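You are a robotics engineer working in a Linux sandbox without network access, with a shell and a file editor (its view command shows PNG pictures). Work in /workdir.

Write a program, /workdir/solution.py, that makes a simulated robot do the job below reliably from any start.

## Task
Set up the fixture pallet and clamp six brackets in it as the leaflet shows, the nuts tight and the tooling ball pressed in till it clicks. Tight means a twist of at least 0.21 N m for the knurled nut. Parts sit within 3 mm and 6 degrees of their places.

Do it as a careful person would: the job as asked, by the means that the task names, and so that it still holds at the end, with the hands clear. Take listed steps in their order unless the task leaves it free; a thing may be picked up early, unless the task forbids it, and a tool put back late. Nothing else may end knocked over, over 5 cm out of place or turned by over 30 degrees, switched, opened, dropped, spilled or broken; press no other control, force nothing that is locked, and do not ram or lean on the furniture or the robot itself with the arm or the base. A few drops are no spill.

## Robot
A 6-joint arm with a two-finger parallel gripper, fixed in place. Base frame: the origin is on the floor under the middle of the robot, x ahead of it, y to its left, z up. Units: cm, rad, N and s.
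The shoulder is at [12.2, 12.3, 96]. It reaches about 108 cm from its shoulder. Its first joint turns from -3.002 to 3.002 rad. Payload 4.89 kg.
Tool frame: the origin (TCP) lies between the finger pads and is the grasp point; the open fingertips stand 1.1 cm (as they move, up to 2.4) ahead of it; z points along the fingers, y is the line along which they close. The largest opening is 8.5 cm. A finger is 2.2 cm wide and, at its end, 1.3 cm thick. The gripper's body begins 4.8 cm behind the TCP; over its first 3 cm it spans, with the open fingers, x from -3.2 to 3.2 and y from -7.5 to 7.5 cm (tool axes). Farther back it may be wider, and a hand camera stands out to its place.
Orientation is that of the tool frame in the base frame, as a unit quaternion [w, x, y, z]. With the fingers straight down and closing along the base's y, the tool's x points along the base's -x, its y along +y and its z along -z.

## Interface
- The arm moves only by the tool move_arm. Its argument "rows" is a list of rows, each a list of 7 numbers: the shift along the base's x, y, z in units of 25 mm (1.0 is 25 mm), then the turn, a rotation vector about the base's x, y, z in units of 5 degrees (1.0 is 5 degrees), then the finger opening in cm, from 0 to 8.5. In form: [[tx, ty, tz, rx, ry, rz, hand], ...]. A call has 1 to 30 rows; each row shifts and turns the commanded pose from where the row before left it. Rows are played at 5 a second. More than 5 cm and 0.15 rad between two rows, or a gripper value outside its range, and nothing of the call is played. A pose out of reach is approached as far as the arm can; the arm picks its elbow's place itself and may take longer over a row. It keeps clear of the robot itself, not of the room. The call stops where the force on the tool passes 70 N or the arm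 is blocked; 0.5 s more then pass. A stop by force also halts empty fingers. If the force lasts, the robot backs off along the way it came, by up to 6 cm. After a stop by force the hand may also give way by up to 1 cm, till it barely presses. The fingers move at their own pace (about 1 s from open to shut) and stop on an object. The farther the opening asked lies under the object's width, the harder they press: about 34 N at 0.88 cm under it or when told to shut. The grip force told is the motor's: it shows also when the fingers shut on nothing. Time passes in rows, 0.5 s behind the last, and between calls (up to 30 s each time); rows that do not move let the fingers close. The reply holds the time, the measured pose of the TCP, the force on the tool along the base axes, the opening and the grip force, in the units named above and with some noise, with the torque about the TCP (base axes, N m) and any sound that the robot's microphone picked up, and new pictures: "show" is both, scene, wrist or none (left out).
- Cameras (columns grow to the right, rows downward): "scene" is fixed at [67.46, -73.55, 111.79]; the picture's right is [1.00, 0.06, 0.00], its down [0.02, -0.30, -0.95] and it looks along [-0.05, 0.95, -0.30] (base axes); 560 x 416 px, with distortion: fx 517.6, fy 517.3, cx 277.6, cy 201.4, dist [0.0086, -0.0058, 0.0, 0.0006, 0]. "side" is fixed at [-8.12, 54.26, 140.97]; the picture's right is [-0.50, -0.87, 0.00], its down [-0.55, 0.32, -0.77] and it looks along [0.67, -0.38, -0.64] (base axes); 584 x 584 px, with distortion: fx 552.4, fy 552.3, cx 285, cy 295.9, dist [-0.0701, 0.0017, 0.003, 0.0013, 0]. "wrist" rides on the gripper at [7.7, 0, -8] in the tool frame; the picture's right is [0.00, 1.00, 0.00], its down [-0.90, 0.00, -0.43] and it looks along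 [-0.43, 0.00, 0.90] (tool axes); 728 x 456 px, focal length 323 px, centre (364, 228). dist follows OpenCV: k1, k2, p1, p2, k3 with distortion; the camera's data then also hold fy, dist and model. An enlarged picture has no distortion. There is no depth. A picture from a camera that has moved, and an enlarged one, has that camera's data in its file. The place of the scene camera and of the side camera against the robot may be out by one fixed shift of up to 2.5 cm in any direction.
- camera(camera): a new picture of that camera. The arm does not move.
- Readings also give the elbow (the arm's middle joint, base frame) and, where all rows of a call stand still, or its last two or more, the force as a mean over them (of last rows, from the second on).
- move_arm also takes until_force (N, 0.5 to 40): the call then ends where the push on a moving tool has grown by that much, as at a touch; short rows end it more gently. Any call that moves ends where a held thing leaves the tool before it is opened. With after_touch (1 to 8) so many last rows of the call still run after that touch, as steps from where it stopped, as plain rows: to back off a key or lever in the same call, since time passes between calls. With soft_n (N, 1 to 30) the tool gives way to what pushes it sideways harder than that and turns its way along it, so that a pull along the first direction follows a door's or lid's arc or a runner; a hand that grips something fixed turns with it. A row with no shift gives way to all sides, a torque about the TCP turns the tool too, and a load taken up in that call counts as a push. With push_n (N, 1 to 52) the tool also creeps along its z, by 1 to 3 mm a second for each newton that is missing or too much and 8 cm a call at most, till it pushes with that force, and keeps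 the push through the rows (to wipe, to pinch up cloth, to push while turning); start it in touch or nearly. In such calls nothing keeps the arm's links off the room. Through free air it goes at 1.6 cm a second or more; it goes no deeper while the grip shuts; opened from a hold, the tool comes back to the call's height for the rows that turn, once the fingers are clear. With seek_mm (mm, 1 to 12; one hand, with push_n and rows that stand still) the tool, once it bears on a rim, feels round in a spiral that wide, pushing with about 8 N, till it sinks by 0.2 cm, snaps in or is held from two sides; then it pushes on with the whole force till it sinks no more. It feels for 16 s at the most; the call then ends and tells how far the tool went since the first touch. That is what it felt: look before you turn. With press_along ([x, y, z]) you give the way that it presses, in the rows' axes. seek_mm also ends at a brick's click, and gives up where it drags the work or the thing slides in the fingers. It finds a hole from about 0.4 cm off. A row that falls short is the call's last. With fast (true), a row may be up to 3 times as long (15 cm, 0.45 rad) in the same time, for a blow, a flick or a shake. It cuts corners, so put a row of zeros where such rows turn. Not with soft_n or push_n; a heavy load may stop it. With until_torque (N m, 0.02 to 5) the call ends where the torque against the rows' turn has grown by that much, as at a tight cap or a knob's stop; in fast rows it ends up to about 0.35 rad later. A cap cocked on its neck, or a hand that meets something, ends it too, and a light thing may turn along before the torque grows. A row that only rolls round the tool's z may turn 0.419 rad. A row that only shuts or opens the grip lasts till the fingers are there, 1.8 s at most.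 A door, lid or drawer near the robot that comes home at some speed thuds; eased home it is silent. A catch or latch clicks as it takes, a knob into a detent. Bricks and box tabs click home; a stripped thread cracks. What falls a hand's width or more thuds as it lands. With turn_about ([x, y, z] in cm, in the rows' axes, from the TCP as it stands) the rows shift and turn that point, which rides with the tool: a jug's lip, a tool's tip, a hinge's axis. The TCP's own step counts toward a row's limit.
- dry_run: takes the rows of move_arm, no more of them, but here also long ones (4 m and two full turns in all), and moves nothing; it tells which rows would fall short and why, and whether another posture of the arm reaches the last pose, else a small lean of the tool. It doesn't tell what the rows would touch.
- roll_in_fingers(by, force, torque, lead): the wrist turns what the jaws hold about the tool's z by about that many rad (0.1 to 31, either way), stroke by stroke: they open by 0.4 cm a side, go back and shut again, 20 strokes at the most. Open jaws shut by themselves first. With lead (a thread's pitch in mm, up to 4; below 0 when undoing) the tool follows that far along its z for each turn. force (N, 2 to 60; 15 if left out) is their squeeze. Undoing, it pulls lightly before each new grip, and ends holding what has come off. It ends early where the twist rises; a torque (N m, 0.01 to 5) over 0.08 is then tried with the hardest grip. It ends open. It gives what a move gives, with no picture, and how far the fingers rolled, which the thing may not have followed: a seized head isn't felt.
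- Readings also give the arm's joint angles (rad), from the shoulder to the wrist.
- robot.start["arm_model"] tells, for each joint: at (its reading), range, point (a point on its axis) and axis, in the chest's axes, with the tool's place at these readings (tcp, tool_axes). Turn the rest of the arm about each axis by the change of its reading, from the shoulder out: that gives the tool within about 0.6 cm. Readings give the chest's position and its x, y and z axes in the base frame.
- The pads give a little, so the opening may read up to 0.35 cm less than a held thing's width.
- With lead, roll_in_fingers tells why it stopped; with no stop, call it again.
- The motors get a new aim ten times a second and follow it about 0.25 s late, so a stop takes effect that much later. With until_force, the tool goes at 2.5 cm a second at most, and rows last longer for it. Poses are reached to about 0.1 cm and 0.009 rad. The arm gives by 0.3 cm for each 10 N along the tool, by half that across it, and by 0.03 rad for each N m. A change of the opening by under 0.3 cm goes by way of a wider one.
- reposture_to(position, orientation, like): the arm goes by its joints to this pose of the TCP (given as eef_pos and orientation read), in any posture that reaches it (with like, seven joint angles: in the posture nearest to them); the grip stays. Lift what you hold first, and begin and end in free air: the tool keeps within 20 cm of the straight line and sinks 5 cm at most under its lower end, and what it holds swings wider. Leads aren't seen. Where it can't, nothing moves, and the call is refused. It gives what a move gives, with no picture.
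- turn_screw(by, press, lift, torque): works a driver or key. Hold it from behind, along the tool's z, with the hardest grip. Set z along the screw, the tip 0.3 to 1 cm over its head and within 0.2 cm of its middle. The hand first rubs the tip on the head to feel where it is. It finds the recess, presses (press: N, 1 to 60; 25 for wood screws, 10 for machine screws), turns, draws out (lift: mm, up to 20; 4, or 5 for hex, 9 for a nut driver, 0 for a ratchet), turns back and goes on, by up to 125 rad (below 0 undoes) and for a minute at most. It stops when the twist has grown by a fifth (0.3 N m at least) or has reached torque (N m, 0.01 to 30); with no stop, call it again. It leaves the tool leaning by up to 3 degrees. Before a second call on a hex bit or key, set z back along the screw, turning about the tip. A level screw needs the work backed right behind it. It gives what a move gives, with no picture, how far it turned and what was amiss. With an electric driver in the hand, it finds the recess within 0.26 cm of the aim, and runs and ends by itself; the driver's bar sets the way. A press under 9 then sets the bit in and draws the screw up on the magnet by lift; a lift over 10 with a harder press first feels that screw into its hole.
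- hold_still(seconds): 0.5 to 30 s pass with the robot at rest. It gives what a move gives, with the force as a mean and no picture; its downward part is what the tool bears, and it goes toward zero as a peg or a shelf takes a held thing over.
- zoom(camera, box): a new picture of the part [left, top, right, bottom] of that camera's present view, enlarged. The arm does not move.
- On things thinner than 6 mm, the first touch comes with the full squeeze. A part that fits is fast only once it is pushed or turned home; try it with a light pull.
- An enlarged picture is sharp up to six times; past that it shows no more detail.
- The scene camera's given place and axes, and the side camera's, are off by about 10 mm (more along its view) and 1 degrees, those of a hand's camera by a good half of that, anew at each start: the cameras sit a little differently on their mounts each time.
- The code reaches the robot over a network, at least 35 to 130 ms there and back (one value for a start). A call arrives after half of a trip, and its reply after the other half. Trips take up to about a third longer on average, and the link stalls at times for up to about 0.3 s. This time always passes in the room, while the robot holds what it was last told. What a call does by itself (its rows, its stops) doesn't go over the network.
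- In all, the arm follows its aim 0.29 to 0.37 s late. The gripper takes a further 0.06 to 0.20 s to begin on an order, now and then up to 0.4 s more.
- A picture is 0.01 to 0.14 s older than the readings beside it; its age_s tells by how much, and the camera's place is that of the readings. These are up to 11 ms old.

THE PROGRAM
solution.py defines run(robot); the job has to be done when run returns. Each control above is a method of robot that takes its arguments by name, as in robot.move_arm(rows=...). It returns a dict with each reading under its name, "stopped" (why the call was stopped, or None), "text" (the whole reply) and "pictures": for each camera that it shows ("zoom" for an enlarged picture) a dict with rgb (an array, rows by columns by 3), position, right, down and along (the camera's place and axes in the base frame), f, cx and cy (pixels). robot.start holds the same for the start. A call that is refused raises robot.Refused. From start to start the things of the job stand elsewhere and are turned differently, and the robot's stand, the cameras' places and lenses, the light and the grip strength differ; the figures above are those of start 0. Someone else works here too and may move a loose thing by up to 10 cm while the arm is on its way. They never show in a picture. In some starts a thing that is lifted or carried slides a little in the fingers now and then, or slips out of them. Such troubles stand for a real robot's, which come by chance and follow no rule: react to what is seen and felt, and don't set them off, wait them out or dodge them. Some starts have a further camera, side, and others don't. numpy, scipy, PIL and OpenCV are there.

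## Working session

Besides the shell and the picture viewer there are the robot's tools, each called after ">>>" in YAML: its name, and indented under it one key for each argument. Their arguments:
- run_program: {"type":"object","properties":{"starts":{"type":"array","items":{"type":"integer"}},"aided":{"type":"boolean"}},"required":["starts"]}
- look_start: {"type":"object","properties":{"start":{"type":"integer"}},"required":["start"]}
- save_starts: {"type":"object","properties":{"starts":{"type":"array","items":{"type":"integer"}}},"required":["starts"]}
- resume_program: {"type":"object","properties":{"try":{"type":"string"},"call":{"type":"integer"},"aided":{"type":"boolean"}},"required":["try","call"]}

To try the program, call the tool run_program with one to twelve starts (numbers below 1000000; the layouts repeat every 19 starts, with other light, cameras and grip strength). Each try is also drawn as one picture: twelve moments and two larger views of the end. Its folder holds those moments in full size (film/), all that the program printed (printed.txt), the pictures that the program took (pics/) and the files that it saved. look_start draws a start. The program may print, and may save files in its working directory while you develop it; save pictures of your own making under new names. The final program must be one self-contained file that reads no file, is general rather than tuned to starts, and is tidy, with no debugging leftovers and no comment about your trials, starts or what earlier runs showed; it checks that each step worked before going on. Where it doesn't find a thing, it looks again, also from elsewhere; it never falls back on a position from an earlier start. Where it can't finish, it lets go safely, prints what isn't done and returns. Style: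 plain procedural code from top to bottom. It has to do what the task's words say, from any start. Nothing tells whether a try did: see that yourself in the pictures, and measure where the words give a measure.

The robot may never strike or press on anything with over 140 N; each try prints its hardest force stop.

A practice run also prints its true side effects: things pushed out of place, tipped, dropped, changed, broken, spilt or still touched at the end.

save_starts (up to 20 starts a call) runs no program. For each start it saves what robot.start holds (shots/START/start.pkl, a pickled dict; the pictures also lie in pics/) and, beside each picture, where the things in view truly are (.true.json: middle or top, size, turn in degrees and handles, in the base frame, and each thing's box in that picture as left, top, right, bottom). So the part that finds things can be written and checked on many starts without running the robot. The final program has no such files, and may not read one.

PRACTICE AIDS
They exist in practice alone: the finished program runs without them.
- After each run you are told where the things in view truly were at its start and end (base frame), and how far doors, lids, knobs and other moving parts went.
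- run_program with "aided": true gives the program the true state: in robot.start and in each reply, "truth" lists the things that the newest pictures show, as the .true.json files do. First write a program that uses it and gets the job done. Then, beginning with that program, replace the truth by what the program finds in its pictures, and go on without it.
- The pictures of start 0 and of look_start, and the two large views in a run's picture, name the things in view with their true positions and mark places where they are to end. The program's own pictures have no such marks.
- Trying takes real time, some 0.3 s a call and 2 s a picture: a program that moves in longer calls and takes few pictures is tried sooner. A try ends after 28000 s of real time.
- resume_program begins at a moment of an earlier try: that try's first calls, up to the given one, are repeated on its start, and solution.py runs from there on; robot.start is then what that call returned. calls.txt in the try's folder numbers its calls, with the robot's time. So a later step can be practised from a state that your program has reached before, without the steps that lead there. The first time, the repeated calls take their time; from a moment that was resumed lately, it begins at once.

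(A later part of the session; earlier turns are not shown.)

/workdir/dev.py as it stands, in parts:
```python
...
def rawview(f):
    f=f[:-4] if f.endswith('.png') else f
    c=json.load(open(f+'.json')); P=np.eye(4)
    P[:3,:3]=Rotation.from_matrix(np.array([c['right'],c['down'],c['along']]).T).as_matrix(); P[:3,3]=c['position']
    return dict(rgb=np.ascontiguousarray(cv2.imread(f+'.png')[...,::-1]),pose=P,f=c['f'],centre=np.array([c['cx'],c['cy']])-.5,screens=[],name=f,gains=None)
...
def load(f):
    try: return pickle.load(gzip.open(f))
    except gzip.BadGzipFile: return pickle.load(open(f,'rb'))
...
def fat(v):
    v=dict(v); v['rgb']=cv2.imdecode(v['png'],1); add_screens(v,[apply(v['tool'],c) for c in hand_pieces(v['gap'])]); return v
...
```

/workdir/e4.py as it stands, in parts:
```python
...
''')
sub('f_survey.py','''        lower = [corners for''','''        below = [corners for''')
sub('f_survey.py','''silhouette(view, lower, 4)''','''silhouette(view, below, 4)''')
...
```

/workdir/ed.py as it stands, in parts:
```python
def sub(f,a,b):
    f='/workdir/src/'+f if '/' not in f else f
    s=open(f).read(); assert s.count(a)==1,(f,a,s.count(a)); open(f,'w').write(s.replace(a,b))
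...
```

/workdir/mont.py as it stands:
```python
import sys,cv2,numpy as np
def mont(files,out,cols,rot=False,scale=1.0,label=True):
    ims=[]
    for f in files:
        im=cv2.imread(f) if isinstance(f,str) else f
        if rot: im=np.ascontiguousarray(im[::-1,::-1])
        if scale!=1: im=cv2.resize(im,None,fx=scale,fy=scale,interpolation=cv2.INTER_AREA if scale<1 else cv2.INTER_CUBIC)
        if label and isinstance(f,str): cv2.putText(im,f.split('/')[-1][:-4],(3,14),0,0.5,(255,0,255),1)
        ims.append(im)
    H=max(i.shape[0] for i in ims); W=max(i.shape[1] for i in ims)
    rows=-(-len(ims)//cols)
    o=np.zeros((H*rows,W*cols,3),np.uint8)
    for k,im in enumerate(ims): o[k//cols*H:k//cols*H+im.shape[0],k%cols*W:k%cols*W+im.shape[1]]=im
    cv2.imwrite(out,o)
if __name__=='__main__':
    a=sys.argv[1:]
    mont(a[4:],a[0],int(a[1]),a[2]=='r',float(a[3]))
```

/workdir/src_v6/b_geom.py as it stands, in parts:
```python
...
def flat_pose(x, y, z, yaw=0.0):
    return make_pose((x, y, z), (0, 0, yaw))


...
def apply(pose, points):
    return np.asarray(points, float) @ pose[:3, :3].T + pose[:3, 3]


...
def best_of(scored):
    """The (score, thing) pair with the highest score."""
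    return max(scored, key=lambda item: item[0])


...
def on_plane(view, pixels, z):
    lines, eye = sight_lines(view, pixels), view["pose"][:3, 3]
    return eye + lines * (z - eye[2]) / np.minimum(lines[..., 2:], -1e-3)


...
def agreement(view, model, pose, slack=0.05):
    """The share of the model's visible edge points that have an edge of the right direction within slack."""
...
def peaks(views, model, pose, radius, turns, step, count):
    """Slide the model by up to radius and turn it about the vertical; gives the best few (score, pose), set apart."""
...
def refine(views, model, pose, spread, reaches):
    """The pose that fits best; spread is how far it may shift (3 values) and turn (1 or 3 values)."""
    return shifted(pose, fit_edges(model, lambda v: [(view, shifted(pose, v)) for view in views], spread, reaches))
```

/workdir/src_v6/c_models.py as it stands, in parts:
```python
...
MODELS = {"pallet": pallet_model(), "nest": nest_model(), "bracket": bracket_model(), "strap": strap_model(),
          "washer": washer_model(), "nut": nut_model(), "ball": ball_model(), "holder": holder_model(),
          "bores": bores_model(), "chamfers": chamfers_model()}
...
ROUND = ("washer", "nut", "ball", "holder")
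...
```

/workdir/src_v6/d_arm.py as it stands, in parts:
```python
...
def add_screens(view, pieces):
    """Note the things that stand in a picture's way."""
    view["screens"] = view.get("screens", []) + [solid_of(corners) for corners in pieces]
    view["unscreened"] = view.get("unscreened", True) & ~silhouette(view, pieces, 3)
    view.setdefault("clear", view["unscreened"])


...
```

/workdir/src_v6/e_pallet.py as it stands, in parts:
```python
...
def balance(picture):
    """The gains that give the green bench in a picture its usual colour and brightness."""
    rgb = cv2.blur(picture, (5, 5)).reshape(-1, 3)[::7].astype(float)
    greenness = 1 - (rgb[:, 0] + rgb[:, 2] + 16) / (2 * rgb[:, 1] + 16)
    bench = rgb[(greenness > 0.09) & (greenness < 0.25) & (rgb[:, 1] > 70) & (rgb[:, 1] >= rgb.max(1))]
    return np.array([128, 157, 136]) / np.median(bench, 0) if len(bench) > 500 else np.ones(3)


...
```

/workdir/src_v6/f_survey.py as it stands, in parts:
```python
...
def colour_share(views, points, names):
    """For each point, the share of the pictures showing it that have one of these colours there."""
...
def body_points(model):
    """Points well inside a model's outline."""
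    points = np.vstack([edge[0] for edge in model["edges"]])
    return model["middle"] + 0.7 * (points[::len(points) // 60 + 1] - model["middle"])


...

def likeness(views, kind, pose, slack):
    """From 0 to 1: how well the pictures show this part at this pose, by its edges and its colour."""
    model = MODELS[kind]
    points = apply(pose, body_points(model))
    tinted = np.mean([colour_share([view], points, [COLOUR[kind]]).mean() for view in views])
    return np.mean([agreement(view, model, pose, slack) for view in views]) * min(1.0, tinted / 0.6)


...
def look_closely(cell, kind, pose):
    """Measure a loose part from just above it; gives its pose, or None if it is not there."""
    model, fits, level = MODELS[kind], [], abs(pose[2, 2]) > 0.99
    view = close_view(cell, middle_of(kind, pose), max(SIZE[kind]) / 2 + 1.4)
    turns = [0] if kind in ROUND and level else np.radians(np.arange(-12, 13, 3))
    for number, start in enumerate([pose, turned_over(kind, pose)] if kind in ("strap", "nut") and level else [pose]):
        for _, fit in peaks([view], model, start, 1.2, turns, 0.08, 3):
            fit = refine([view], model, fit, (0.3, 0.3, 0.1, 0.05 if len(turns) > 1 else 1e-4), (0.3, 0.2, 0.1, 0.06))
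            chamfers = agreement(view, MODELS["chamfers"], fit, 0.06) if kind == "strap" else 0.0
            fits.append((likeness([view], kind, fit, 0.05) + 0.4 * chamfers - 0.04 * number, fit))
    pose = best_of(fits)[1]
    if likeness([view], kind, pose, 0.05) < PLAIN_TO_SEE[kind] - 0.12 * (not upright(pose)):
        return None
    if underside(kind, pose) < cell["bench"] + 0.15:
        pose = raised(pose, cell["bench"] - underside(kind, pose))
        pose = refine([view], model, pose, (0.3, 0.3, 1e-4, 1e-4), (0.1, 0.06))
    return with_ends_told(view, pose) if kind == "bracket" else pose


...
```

```bash
cd /workdir; cat > t35.py <<'E'
import sys,glob,cv2,numpy as np
from mont import mont
d,a,b=sys.argv[1],int(sys.argv[2]),int(sys.argv[3])
fs=sorted(glob.glob(f'runs/{d}/pics/*_zoom.png'))[a:b]
ims=[]
for f in fs:
    im=cv2.imread(f); im=cv2.resize(im,(160,100),interpolation=cv2.INTER_AREA); cv2.putText(im,f.split('/')[-1][:3],(2,11),0,0.4,(255,0,255),1); ims.append(im)
mont(ims,sys.argv[4],12,False,1.0)
E
python3 t35.py 026_start86 5 200 tmp/a.png; python3 t35.py 026_start95 5 200 tmp/b.png; python3 t35.py 026_start96 5 200 tmp/c.png; python3 t35.py 026_start97 5 200 tmp/d.png; cat src/g_pick.py | sed -n 150,330p
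```

```text
def easiest_part(cell, kind, target):
    """The loose part of a kind to take next: one that is in the way on the pallet, else the easiest; or None."""
    choices = [(-np.inf, None)]
    for part in cell["loose"]:
        grasp = part["kind"] == kind and plan_grasp(cell, part, target, obstacle_maps(cell, part))
        if grasp:
            choices.append((30 * on_pallet(cell, part) + 2 * part["moves"] - grasp["cost"], part))
    return best_of(choices)[1]


# ---------------------------------------------------------------- picking a part up and standing it down

def backed_off(cell, tool):
    """The pose from which a grasp is approached."""
    for distance in (STAND_OFF, 4.0):
        pose = tool @ flat_pose(0, 0, -distance)
        if reachable(cell, pose, 0.3):
            break
    return pose


def let_go(cell, opening):
    cell["grasp"] = None
    move(cell, [], opening, rest=3)
    move(cell, [backed_off(cell, cell["aim"])], stride=1.5, rest=1)


def holding(cell):
    return cell["gap"] > 0.3 and cell["reply"]["grip_force"] > 8


def holding_well(cell):
    """True if the fingers are as far apart as the part is wide where it was gripped, and have stayed so."""
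    grasp = cell["grasp"]
    return holding(cell) and -0.4 < cell["gap"] - grasp["width"] < 0.3 and cell["gap"] > grasp["gap"] - 0.24


def close_on(cell, grasp):
    """Go down round a part and shut the fingers; True if they hold it, else they let go again.

    If a finger comes down on something beside the part, the shallower grasp serves only to move the part.
    """
    tool = grasp["tool"]
    move(cell, [tool @ flat_pose(0, 0, -4.5)], grasp["opening"], stride=1.0, rest=1, until_force=12)
    for _ in range(2):
        if not move(cell, [tool @ flat_pose(0, 0, -0.6)], stride=0.5, until_force=6):
            move(cell, [tool], stride=0.2, rest=1, until_force=6)
        short = np.linalg.norm(difference(tool, cell["tool"])[:3])
        if short < 0.4:
            settle(cell, tool)
            break
    if short < max(0.4, grasp["depth"] + 0.25):
        move(cell, [], 0, rest=2)
        held = inverse(cell["tool"]) @ tool @ grasp["held"]
        cell["grasp"] = dict(grasp, plan=grasp, held=held, gap=cell["gap"], fit=grasp["fit"] and short < 0.4)
        if holding_well(cell):
            return True
    let_go(cell, grasp["opening"])
    return False


def hover_over(cell, part, target):
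    """Go over a part and measure it, till the grasp that suits it best is the one under the hand; gives it, or None."""
    kind, hover = part["kind"], np.eye(4)
    sure, part["sure"] = part["sure"], False
    for loyalty in (0.0, 0.3, 1.5, 4.0):
        grasp = plan_grasp(cell, part, target, obstacle_maps(cell, part), hover, loyalty)
        if grasp is None or alike(grasp["tool"], hover, 1.5):
            return grasp
        hover = grasp["tool"]
        if travel(cell, backed_off(cell, hover), grasp["opening"]):
            cell["failed grasps"].append(hover)
            return None
        seen = look_closely(cell, kind, part["pose"])
        if seen is not None:
            part["pose"] = seen
        elif not sure:
            forget(cell, part)
            hunt(cell, kind, part["pose"][:3, 3])
            return None
    return None


def pick(cell, part, target):
    """Take a part and lift it; True if it came up in the fingers."""
    grasp = hover_over(cell, part, target)
    if grasp is None:
        return False
    if close_on(cell, grasp):
        if not (move(cell, [raised(cell["aim"], 3)], stride=0.5, until_force=25) and holding(cell)):
            forget(cell, part)
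            cell["others"] = without(cell, cell["others"], part["kind"], part["pose"])
            return holding(cell)
        move(cell, [grasp["tool"]], stride=0.5, until_force=6)
        let_go(cell, grasp["opening"])
    cell["failed grasps"].append(grasp["tool"])
    return False


def measure_held(cell):
    """Measure how the part lies in the fingers, in which it may have slid or swung; False if it is not held well."""
    if not holding_well(cell):
        return False
    grasp = cell["grasp"]
    kind, fits, down = grasp["kind"], [(0.4, None)], -cell["tool"][2, :3]
    view = close_view(cell, middle_of(kind, cell["tool"] @ grasp["held"]) - 0.4 * UP, max(SIZE[kind]) / 2 + 1.0)
    for pitch, twist in [(0, 0), (-0.15, 0), (0.15, 0)] + [(0, -0.1), (0, 0.1)] * (kind == "nest"):
        for slide in (0, 0.3, 0.6, 0.9, 1.2, -0.3, -0.6):
            start = shifted(grasp["held"], np.r_[slide * down, 0, pitch, twist])
            held = shifted(start, fit_edges(MODELS[kind], lambda v: [(view, view["tool"] @ shifted(start, v))],
                                            (0.3, 0.2, 0.3, 0.02, 0.08, 0.03), (0.35, 0.25, 0.15, 0.08, 0.05)))
            fits.append((agreement(view, MODELS[kind], view["tool"] @ held, 0.04), held))
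            if fits[-1][0] > 0.7:
                break
        if best_of(fits)[0] > 0.6:
            break
    if best_of(fits)[1] is not None:
        grasp["held"] = inverse(cell["tool"]) @ view["tool"] @ best_of(fits)[1]
    return True


def free_spots(cell, maps, release):
    """For each way round, a few places well apart at which there is room to let the held part go: (cost, shift)."""
    grasp, spots = cell["grasp"], []
    bare = (maps[0][[0, 4, 6]].max(0) == 0) * cv2.erode(cell["open"], disc(5))
    room = GRID * cv2.distanceTransform(bare, cv2.DIST_L2, 5)
    places = bench_grid(cell, 0)[::4, ::4][room[::4, ::4] > 1]
    for turn in np.arange(-6, 6) * np.pi / 6:
        points = apply(flat_pose(0, 0, 0, turn) @ release, POINTS[grasp["kind"]])
        spare = grid_values(cell, room, places[:, None] + points).min(1, initial=4.0)
        costs = 3 / (spare + 0.01) + 0.015 * np.linalg.norm(places - cell["tool"][:3, 3], axis=1) + 0.05 * abs(turn)
        found = []
        while len(found) < 8 and costs.min(initial=6) < 6:
            cost, place = costs.min(), places[costs.argmin()]
            costs[np.linalg.norm(places - place, axis=1) < 6] = 6
            tool = flat_pose(*place, turn) @ release @ inverse(grasp["held"])
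            if reachable(cell, tool) and reachable(cell, backed_off(cell, tool)):
                cost += clash(cell, maps, raised(tool, 0.6), (grasp["opening"],))
                found.append((cost, flat_pose(*place, turn)))
        spots += found
    return sorted(spots, key=lambda item: item[0])


def choose_spot(cell, target):
    """Where the held part can be taken well again: its poses as it is let go and at rest; else where it came from."""
    grasp, maps = cell["grasp"], obstacle_maps(cell)
    kind, (side, down) = grasp["kind"], resting_side(grasp["kind"], grasp["held"]) or (-UP, -UP)
    release = resting_pose(kind, cell["tool"] @ grasp["held"], down, 0)
    release = flat_pose(*-middle_of(kind, release)[:2], 0) @ release
    rest = resting_pose(kind, release, side, 0)
    least, best = 40.0, (grasp["tool"] @ grasp["held"],) * 2
    for cost, shift in free_spots(cell, maps, release):
        later = cost + 2 * (side[2] > -1) < least and plan_grasp(cell, new_part(kind, shift @ rest), target, maps)
        if later and cost + later["cost"] < least:
            least, best = cost + later["cost"], (shift @ release, shift @ rest)
    return best


def set_down(cell, target):
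    """Stand the held part down where it is easy to take again, and note it there."""
    grasp, (release, rest) = cell["grasp"], choose_spot(cell, target)
    travel(cell, raised(release, 2.5) @ inverse(grasp["held"]))
    if not holding(cell):
        return
    measure_held(cell)
    if not move(cell, [raised(release, 1) @ inverse(grasp["held"])], stride=0.5, until_force=6):
        move(cell, [raised(release, -0.3) @ inverse(grasp["held"])], stride=0.15, until_force=4)
    let_go(cell, grasp["opening"])
    cell["loose"].append(new_part(grasp["kind"], rest, grasp["part"]["moves"] + 1))
```

View /workdir/tmp/a.png

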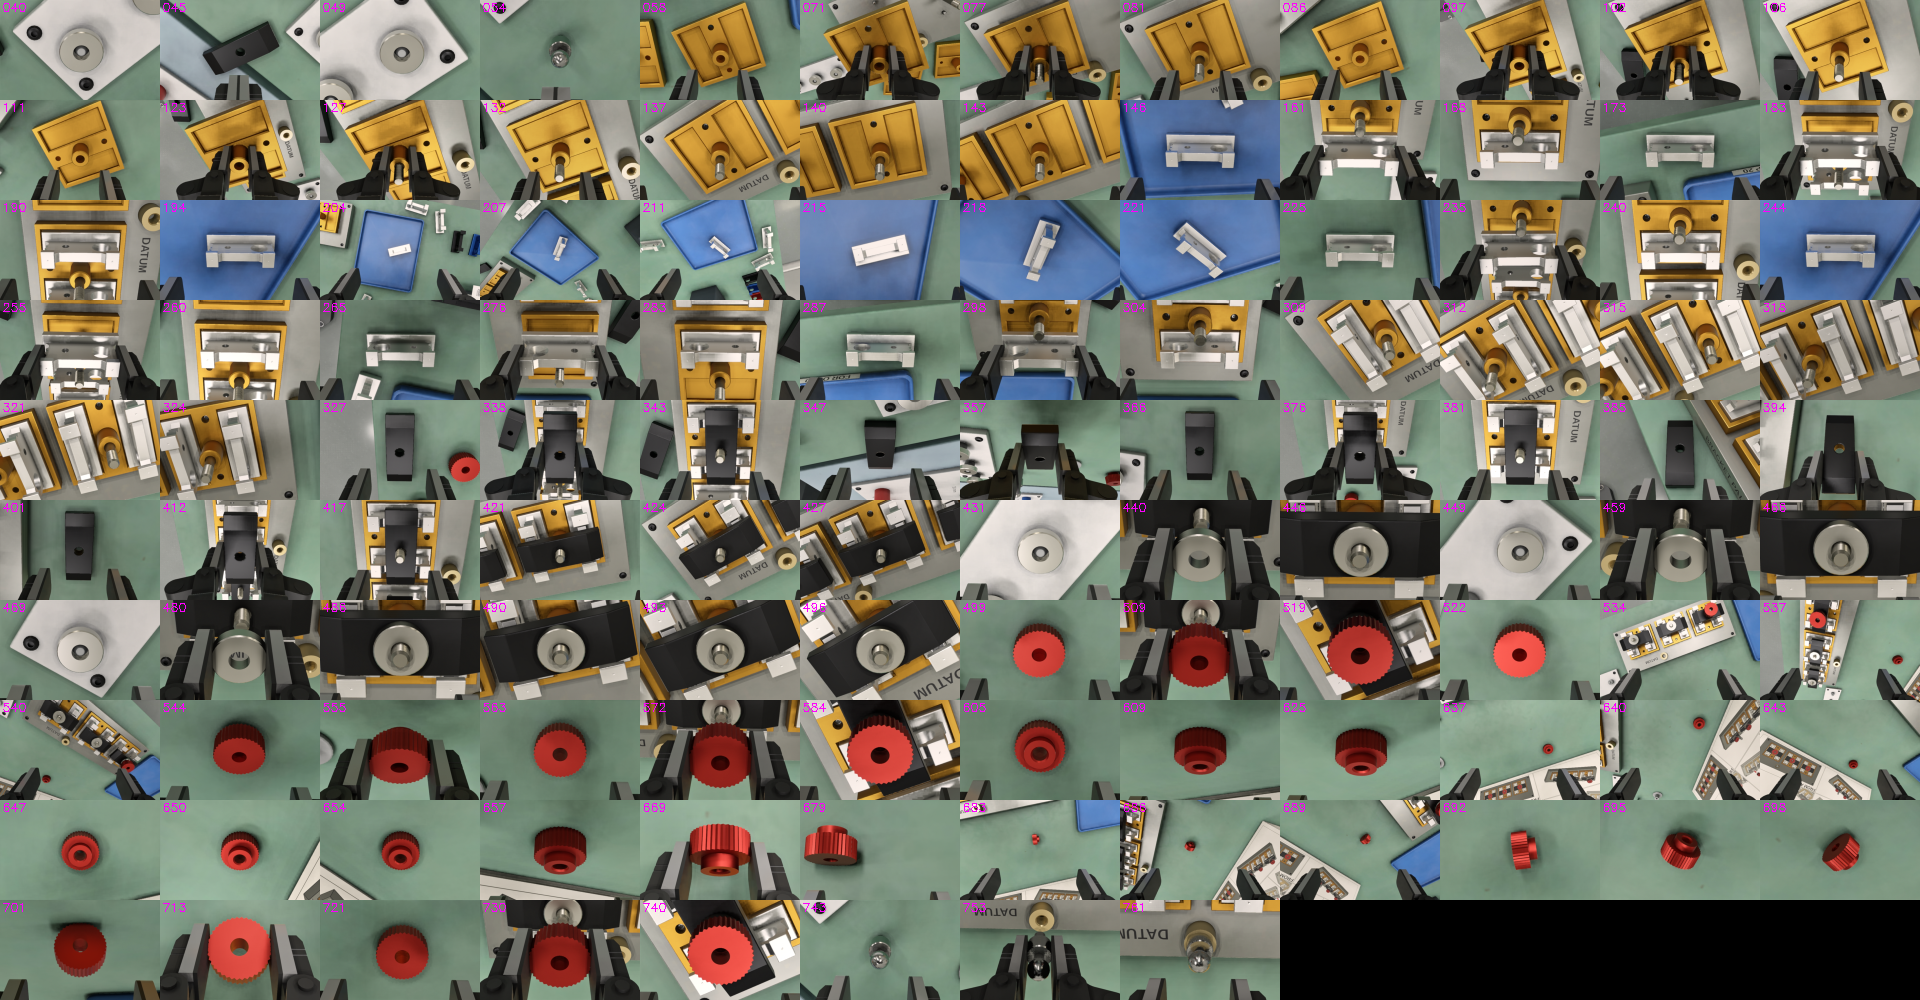

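View /workdir/tmp/b.png

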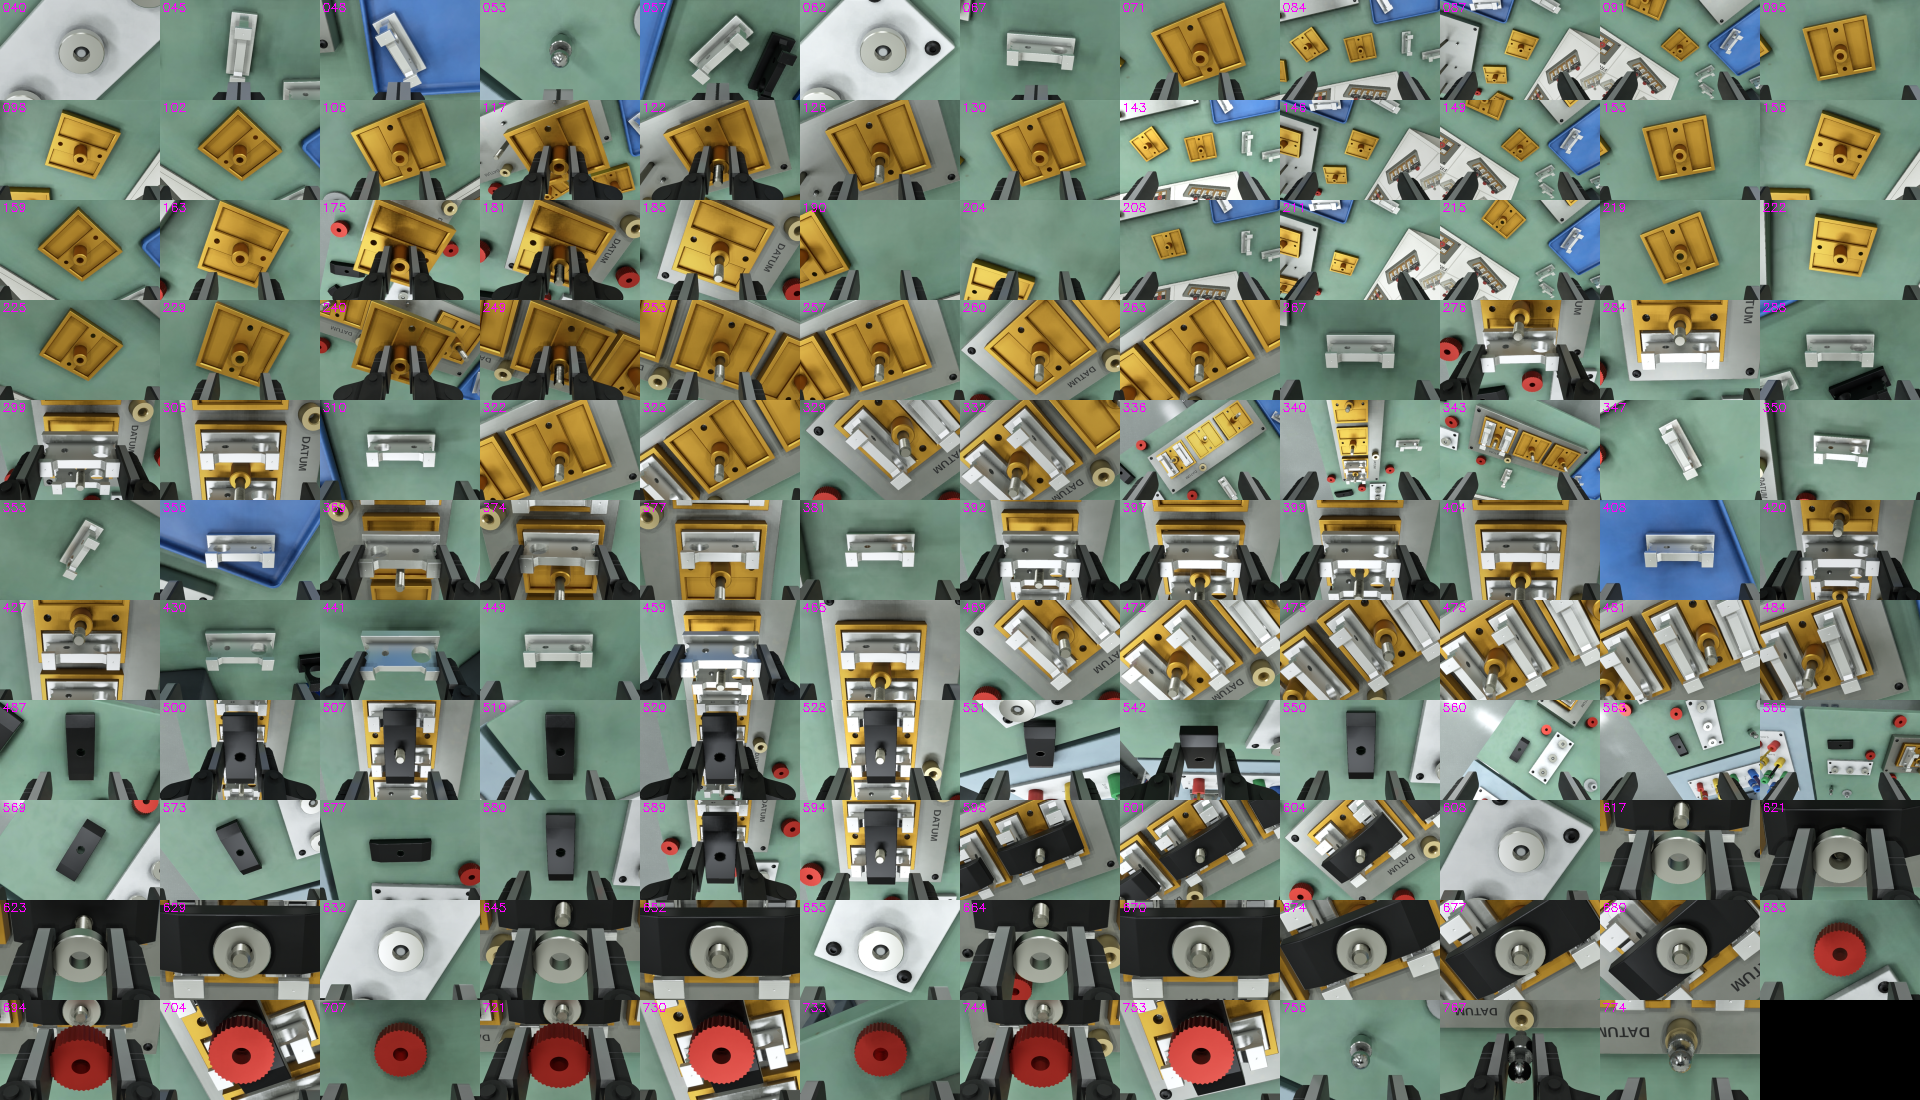

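```bash
cd /workdir; cat > t36.py <<'E'
import sys,glob,json,cv2,numpy as np
from mont import mont
rows=[]
for d in sorted(glob.glob(f'runs/{sys.argv[1]}_start*'),key=lambda s:int(s.split('start')[1])):
    fs=sorted(glob.glob(d+'/pics/*_zoom.json'))[5:]
    wide=[json.load(open(f))['f']<560 for f in fs]
    k=0;ev=[]
    while k<len(fs):
        if all(wide[k:k+3]) and len(wide[k:k+3])==3: ev.append(k); k+=3
        else: k+=1
    print(d,[fs[k].split('/')[-1][:3] for k in ev])
    for k in ev:
        if d[-2:] in('86','95') and sys.argv[1]=='026': continue
        for j in (-3,-2,-1,0,3,4):
            im=cv2.resize(cv2.imread(fs[k+j][:-4]+'png'),(160,100),interpolation=cv2.INTER_AREA); cv2.putText(im,d.split('start')[1]+':'+fs[k+j].split('/')[-1][:3],(2,11),0,0.4,(255,0,255),1); rows.append(im)
mont(rows,'m.png',12,False,1.0)
E
python3 t36.py 026
```

```text
runs/026_start86 ['204', '534', '637', '683']
runs/026_start87 []
runs/026_start88 ['524']
runs/026_start89 ['301']
runs/026_start90 ['115', '315']
runs/026_start91 []
runs/026_start92 ['426']
runs/026_start93 []
runs/026_start94 []
runs/026_start95 ['084', '143', '208', '336', '560']
runs/026_start96 ['181', '325', '402', '460']
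runs/026_start97 ['225', '250', '458', '735']
```

View /workdir/m.png

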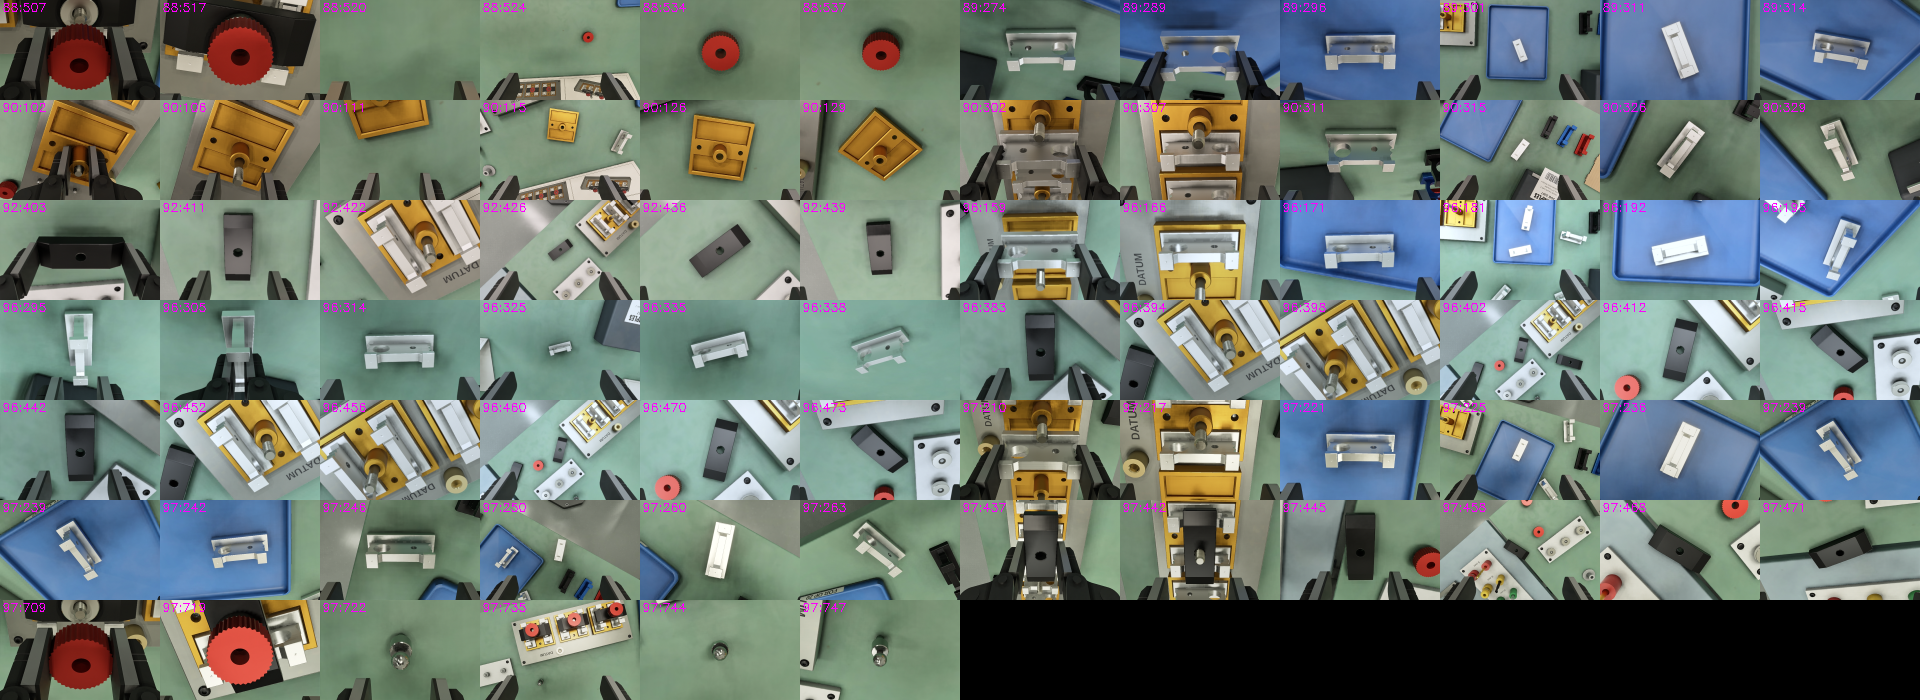

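```bash
cd /workdir; grep -H "NOT THERE" runs/024*/log.txt runs/022*/log.txt runs/020*/log.txt | grep bracket | cut -c1-150; python3 t36.py 024 | head -20; python3 - <<'E'
from mont import mont
mont(['runs/026_start89/pics/296_zoom.png','runs/026_start90/pics/311_zoom.png','runs/026_start97/pics/221_zoom.png','runs/026_start97/pics/246_zoom.png'],'m.png',2,False,0.9)
E
```

```text
runs/024_start79/log.txt: 148    look bracket NOT THERE [-14.4 -9.1 -2.2 y79] 0.20  
runs/024_start80/log.txt: 166    look bracket NOT THERE [-41.4 3.3 -2.2 y-157] 0.13  
runs/024_start80/log.txt: 265    look bracket NOT THERE [-43.7 20.5 -2.2 y-141] 0.48  
runs/024_start80/log.txt: 287    look bracket NOT THERE [-43.7 20.6 -2.2 y-141] 0.47  
runs/024_start85/log.txt: 225    look bracket NOT THERE [-9.9 26.0 -2.2 y96] 0.00  
runs/022_start50/log.txt: 273    look bracket NOT THERE [-41.5 12.2 -2.2 y1] 0.00  
runs/022_start57/log.txt: 226    look bracket NOT THERE [-27.6 -2.7 -1.9 y154] 0.00  
runs/020_start42/log.txt: 301    look bracket NOT THERE [-43.5 20.9 -2.2 y-141] 0.00  
runs/020_start45/log.txt: 178    look bracket NOT THERE [-37.9 20.5 -2.2 y-97] 0.00  
runs/024_start74 []
runs/024_start75 []
runs/024_start76 []
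runs/024_start77 []
runs/024_start78 []
runs/024_start79 ['179']
runs/024_start80 ['201', '308']
runs/024_start81 []
runs/024_start82 ['307']
runs/024_start83 []
runs/024_start84 []
runs/024_start85 ['263']
```

View /workdir/m.png

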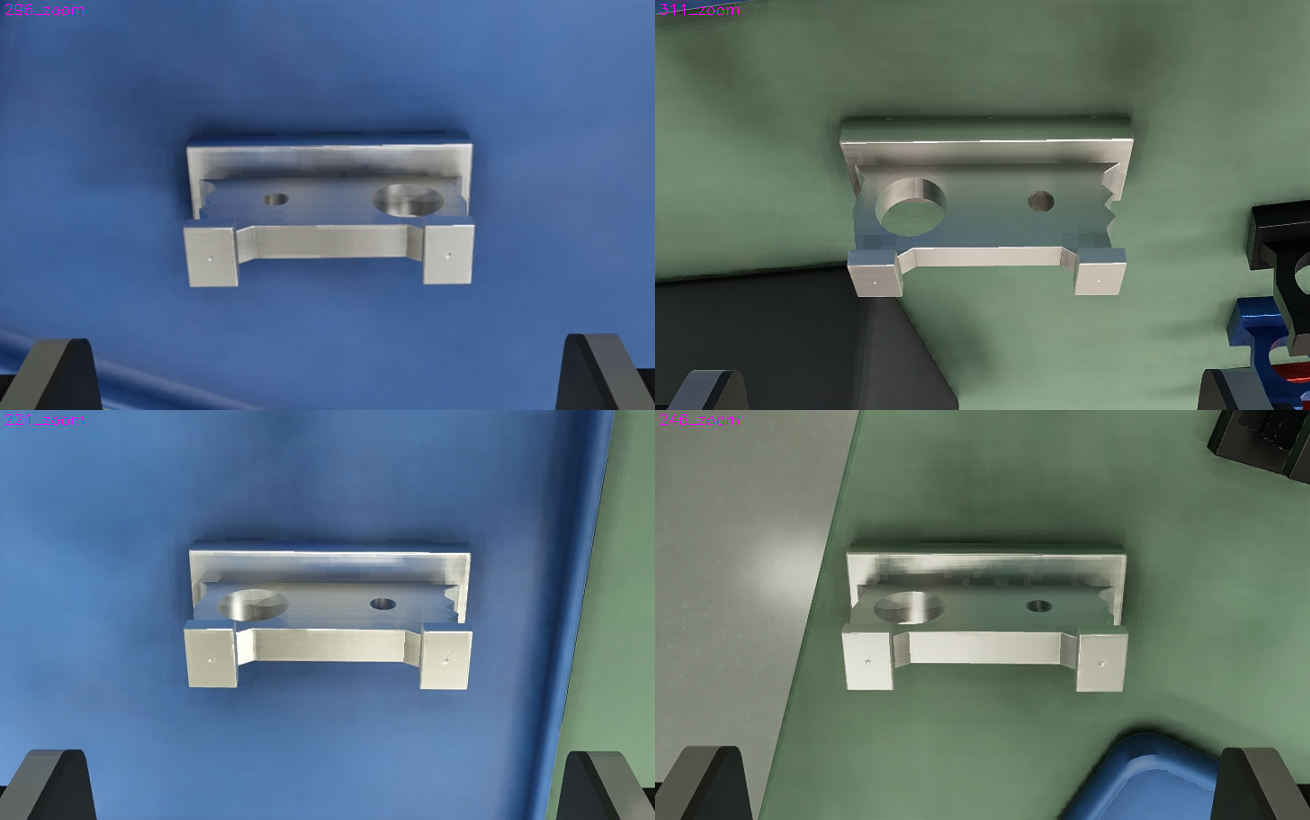

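```bash
cd /workdir; cat > t37.py <<'E'
from dev import *
import sys
for s,n in ((89,296),(90,311),(97,221),(97,246)):
    d=f'runs/026_start{s}/pics/'
    v=rawview(d+f'{n}_zoom.png'); w=rawview(sorted(glob.glob(d+'*_wrist.png'))[1]); v['gains']=balance(w['rgb'])
    add_screens(v,[]) if 0 else None
    v['unscreened']=v['clear']=np.ones(v['rgb'].shape[:2],bool)
    m=MODELS['bracket']; best=[]
    for z in (74.3,74.6):
        p=on_plane(v,np.array([364,228.]),z+1.5); yaw=np.arctan2(v['pose'][1,0],v['pose'][0,0])+np.pi/2
        pose=flat_pose(p[0],p[1],z,yaw)
        for _,f in peaks([v],m,pose,1.2,np.radians(np.arange(-12,13,3)),.08,3):
            f=refine([v],m,f,(.3,.3,.3,.05),(.3,.2,.1,.06)); best.append((agreement(v,m,f,.05),f))
    a,f=best_of(best); pts=apply(f,body_points(m))
    print(s,n,'agreement %.2f'%a,{k:round(float(colour_share([v],pts,[k]).mean()),2) for k in ('light','grey','blue','green','dark')},'likeness %.2f'%likeness([v],'bracket',f,.05))
E
python3 t37.py; grep -n "def load\|def fat" dev.py; tail -8 dev.py; grep -h "look bracket" runs/02[024]*/log.txt | grep -v "NOT THERE" | sed 's/.*\] \([0-9.]*\) moved.*/\1/' | sort -n | awk '{a[NR]=$1} END{print NR; for(i=1;i<=25;i++) printf "%s ",a[i]; print a[int(NR/2)]}'
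```

```text
89 296 agreement 0.83 {'light': 0.45, 'grey': 0.57, 'blue': 0.43, 'green': 0.0, 'dark': 0.19} likeness 0.62
90 311 agreement 0.92 {'light': 0.38, 'grey': 0.64, 'blue': 0.03, 'green': 0.33, 'dark': 0.34} likeness 0.58
97 221 agreement 0.86 {'light': 0.43, 'grey': 0.57, 'blue': 0.43, 'green': 0.0, 'dark': 0.24} likeness 0.61
97 246 agreement 0.82 {'light': 0.38, 'grey': 0.57, 'blue': 0.0, 'green': 0.43, 'dark': 0.28} likeness 0.52
62:def load(f):
72:def fat(v):
77:def load_survey(f):
def new_cell(f):
    cell,views=load_survey(f)
    if 'chest' in cell:
        cell['arm']=dict(cell['arm'],shoulder=cell['arm']['axis']+cell['chest']); cell.update(loose=[],refuted=[],grasp=None,surveys=0)
    cell['area']=bench_area(cell,views); cell['others']=other_heights(cell,views); cell['open']=open_bench(cell); cell['found']=find_parts(cell,views); cell['loose']=[new_part(k,p) for s,k,p in cell['found'] if s>.55]
    cell["others"], cell["blue"] = other_heights(cell, views), blue_heights(cell, views)
    return cell,views
def inP(cell,pose): q=inverse(cell['pallet'])@pose; return np.r_[q[:3,3],np.degrees(yaw_of(q))].round(1)
352
0.39 0.42 0.53 0.58 0.58 0.62 0.65 0.66 0.67 0.68 0.68 0.68 0.69 0.69 0.69 0.69 0.70 0.70 0.71 0.71 0.71 0.72 0.72 0.72 0.72 0.85
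```

```bash
cd /workdir; sed -n 62,76p dev.py; cat > t38.py <<'E'
from dev import *
m=MODELS['bracket']
for f in sorted(glob.glob('runs/0[12][0-9]_*/d*_bracket_look.pkl')):
    try:
        v,pose=load(f); v=fat(v)
    except Exception as e: continue
    best=[]
    for _,p in peaks([v],m,pose,1.2,np.radians(np.arange(-12,13,3)),.08,2):
        p=refine([v],m,p,(.3,.3,.1,.05),(.3,.2,.1,.06)); best.append((agreement(v,m,p,.05),p))
    a,p=best_of(best); t=float(colour_share([v],apply(p,body_points(m)),['light']).mean())
    if t<.55 and a>.4: print(f[5:-17],'a %.2f t %.2f up %.1f'%(a,t,p[2,2]))
E
timeout 550 python3 t38.py
```

```text
def load(f):
    try: return pickle.load(gzip.open(f))
    except gzip.BadGzipFile: return pickle.load(open(f,'rb'))
def survey_data(i):
    d=glob.glob(f'/workdir/runs/00[678]_start{i}/survey.pkl')[0]; s=pickle.load(open(d,'rb'))
    T=json.load(open(f'/workdir/shots/{i}/pics/000_scene.true.json'))['things']
    g=balance(s['views'][2]['rgb'])
    for v in s['views']: v['gains']=g; add_screens(v,[apply(v['tool'],c) for c in hand_pieces(8.5)])
    return s['cell'],s['views'],T
def bgr(v): return np.ascontiguousarray(v['rgb'][...,::-1])
def fat(v):
    v=dict(v); v['rgb']=cv2.imdecode(v['png'],1); add_screens(v,[apply(v['tool'],c) for c in hand_pieces(v['gap'])]); return v
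def dshot(f):
    v,p=load(f); return fat(v),p
def deg(d): return np.r_[d[:3],np.degrees(d[3:])]
015_start0/d0091 a 0.97 t 0.48 up 1.0
015_start0/d0122 a 0.87 t 0.45 up 1.0
015_start0/d0182 a 0.88 t 0.50 up 1.0
016_start0/d0118 a 0.96 t 0.50 up 1.0
016_start0/d0194 a 0.89 t 0.52 up 1.0
017_start25/d0160 a 0.90 t 0.43 up 1.0
017_start25/d0174 a 0.92 t 0.41 up 1.0
017_start25/d0216 a 0.91 t 0.45 up 1.0
017_start28/d0119 a 0.81 t 0.48 up 1.0
017_start30/d0120 a 0.85 t 0.50 up 1.0
017_start30/d0136 a 0.90 t 0.48 up 1.0
017_start30/d0168 a 0.90 t 0.47 up 1.0
017_start32/d0175 a 0.90 t 0.48 up 1.0
018_start22/d0198 a 0.79 t 0.52 up 1.0
018_start25/d0159 a 0.88 t 0.43 up 1.0
018_start25/d0201 a 0.94 t 0.47 up 1.0
018_start26/d0234 a 0.78 t 0.53 up 1.0
018_start27/d0317 a 0.91 t 0.34 up -1.0
018_start28/d0182 a 0.84 t 0.48 up 1.0
018_start28/d0204 a 0.80 t 0.52 up 1.0
018_start30/d0135 a 0.87 t 0.47 up 1.0
018_start30/d0154 a 0.87 t 0.48 up 1.0
018_start32/d0182 a 0.89 t 0.52 up 1.0
019_start20/d0273 a 0.90 t 0.50 up 1.0
019_start20/d0383 a 0.48 t 0.41 up 1.0
019_start20/d0847 a 0.41 t 0.31 up 1.0
019_start30/d0172 a 0.86 t 0.47 up 1.0
019_start30/d0197 a 0.92 t 0.45 up 1.0
019_start31/d0199 a 0.91 t 0.52 up 1.0
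019_start31/d0253 a 0.85 t 0.47 up 1.0
019_start31/d0329 a 0.87 t 0.48 up 1.0
019_start35/d0242 a 0.91 t 0.53 up 1.0
019_start36/d0284 a 0.87 t 0.50 up 1.0
019_start36/d0349 a 0.85 t 0.34 up 1.0
019_start37/d0199 a 0.90 t 0.45 up 1.0
019_start37/d0239 a 0.84 t 0.43 up 1.0
020_start38/d0241 a 0.84 t 0.40 up 1.0
020_start39/d0200 a 0.83 t 0.47 up 1.0
020_start44/d0232 a 0.86 t 0.47 up 1.0
020_start46/d0203 a 0.80 t 0.52 up 1.0
020_start47/d0164 a 0.80 t 0.50 up 1.0
020_start48/d0206 a 0.83 t 0.50 up 1.0
021_start0/d0144 a 0.89 t 0.48 up 1.0
021_start0/d0291 a 0.90 t 0.50 up 1.0
021_start2/d0397 a 0.48 t 0.28 up 1.0
021_start2/d0450 a 0.53 t 0.17 up 1.0
021_start2/d0714 a 0.46 t 0.40 up 1.0
022_start55/d0247 a 0.88 t 0.47 up 1.0
022_start55/d0267 a 0.84 t 0.43 up 1.0
022_start61/d0196 a 0.84 t 0.50 up 1.0
022_start61/d0325 a 0.94 t 0.53 up -0.2
022_start61/d0334 a 0.94 t 0.31 up -0.2
022_start61/d0388 a 0.92 t 0.53 up -0.2
022_start61/d0397 a 0.92 t 0.29 up -0.2
022_start61/d0455 a 0.93 t 0.50 up -0.2
023_start62/d0230 a 0.89 t 0.45 up 1.0
023_start63/d0224 a 0.88 t 0.43 up 1.0
023_start67/d0222 a 0.81 t 0.45 up 1.0
023_start68/d0240 a 0.93 t 0.53 up 1.0
023_start69/d0169 a 0.89 t 0.47 up 1.0
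023_start70/d0308 a 0.81 t 0.45 up 1.0
023_start73/d0315 a 0.87 t 0.48 up 1.0
024_start74/d0239 a 0.88 t 0.34 up 1.0
024_start78/d0231 a 0.82 t 0.45 up 1.0
024_start80/d0265 a 0.79 t 0.34 up 1.0
024_start80/d0287 a 0.76 t 0.40 up 1.0
024_start84/d0169 a 0.82 t 0.48 up 1.0
024_start85/d0283 a 0.77 t 0.53 up 1.0
025_start12/d0163 a 0.91 t 0.36 up 1.0
025_start12/d0189 a 0.90 t 0.36 up 1.0
025_start13/d0216 a 0.81 t 0.48 up 1.0
025_start13/d0296 a 0.75 t 0.52 up 1.0
025_start16/d0267 a 0.85 t 0.45 up 1.0
025_start17/d0300 a 0.81 t 0.38 up 1.0
025_start17/d0323 a 0.81 t 0.40 up 1.0
025_start18/d0191 a 0.87 t 0.45 up 1.0
025_start18/d0263 a 0.90 t 0.52 up 1.0
025_start19/d0242 a 0.78 t 0.48 up 1.0
025_start19/d0322 a 0.83 t 0.50 up 1.0
025_start20/d0210 a 0.79 t 0.50 up 1.0
025_start20/d0292 a 0.86 t 0.52 up -0.2
```

```bash
cd /workdir; python3 - <<'E'
from ed import *
sub('f_survey.py','''def likeness(views, kind, pose, slack):
    """From 0 to 1: how well the pictures show this part at this pose, by its edges and its colour."""
''','''def likeness(views, kind, pose, slack, tint=0.6):
    """From 0 to 1: how well the pictures show this part at this pose, by its edges and by a share of its colour."""
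''')
sub('f_survey.py','''min(1.0, tinted / 0.6)''','''min(1.0, tinted / tint)''')
sub('f_survey.py','''    turns = [0] if kind in ROUND and level else np.radians(np.arange(-12, 13, 3))
''','''    turns = [0] if kind in ROUND and level else np.radians(np.arange(-12, 13, 3))
    tint = 0.38 if kind == "bracket" else 0.6    # a bracket's side mirrors what it stands on
''')
sub('f_survey.py','''fits.append((likeness([view], kind, fit, 0.05) + 0.4''','''fits.append((likeness([view], kind, fit, 0.05, tint) + 0.4''')
sub('f_survey.py','''    if likeness([view], kind, pose, 0.05) < PLAIN''','''    if likeness([view], kind, pose, 0.05, tint) < PLAIN''')
E
cat src/*.py | awk 'length>120'; ./build.sh dev_log.py; cat ev.sh
```

```text
built
#!/bin/bash
# events of a run: ev.sh 017
for d in runs/$1_start*; do echo "#### $d $(tail -1 $d/log.txt)"; awk '/== /{part=$3} /SLID|GONE|NOT THERE|!!|FAILED|None|-> False|gap change|Error|set_down|NOTE|HUNT|SURVEY/{ if($0 !~ /heard: snap/) {gsub(/  +/," "); print substr($0,1,'${2:-130}') " <" part ">"}}' $d/log.txt; done
```

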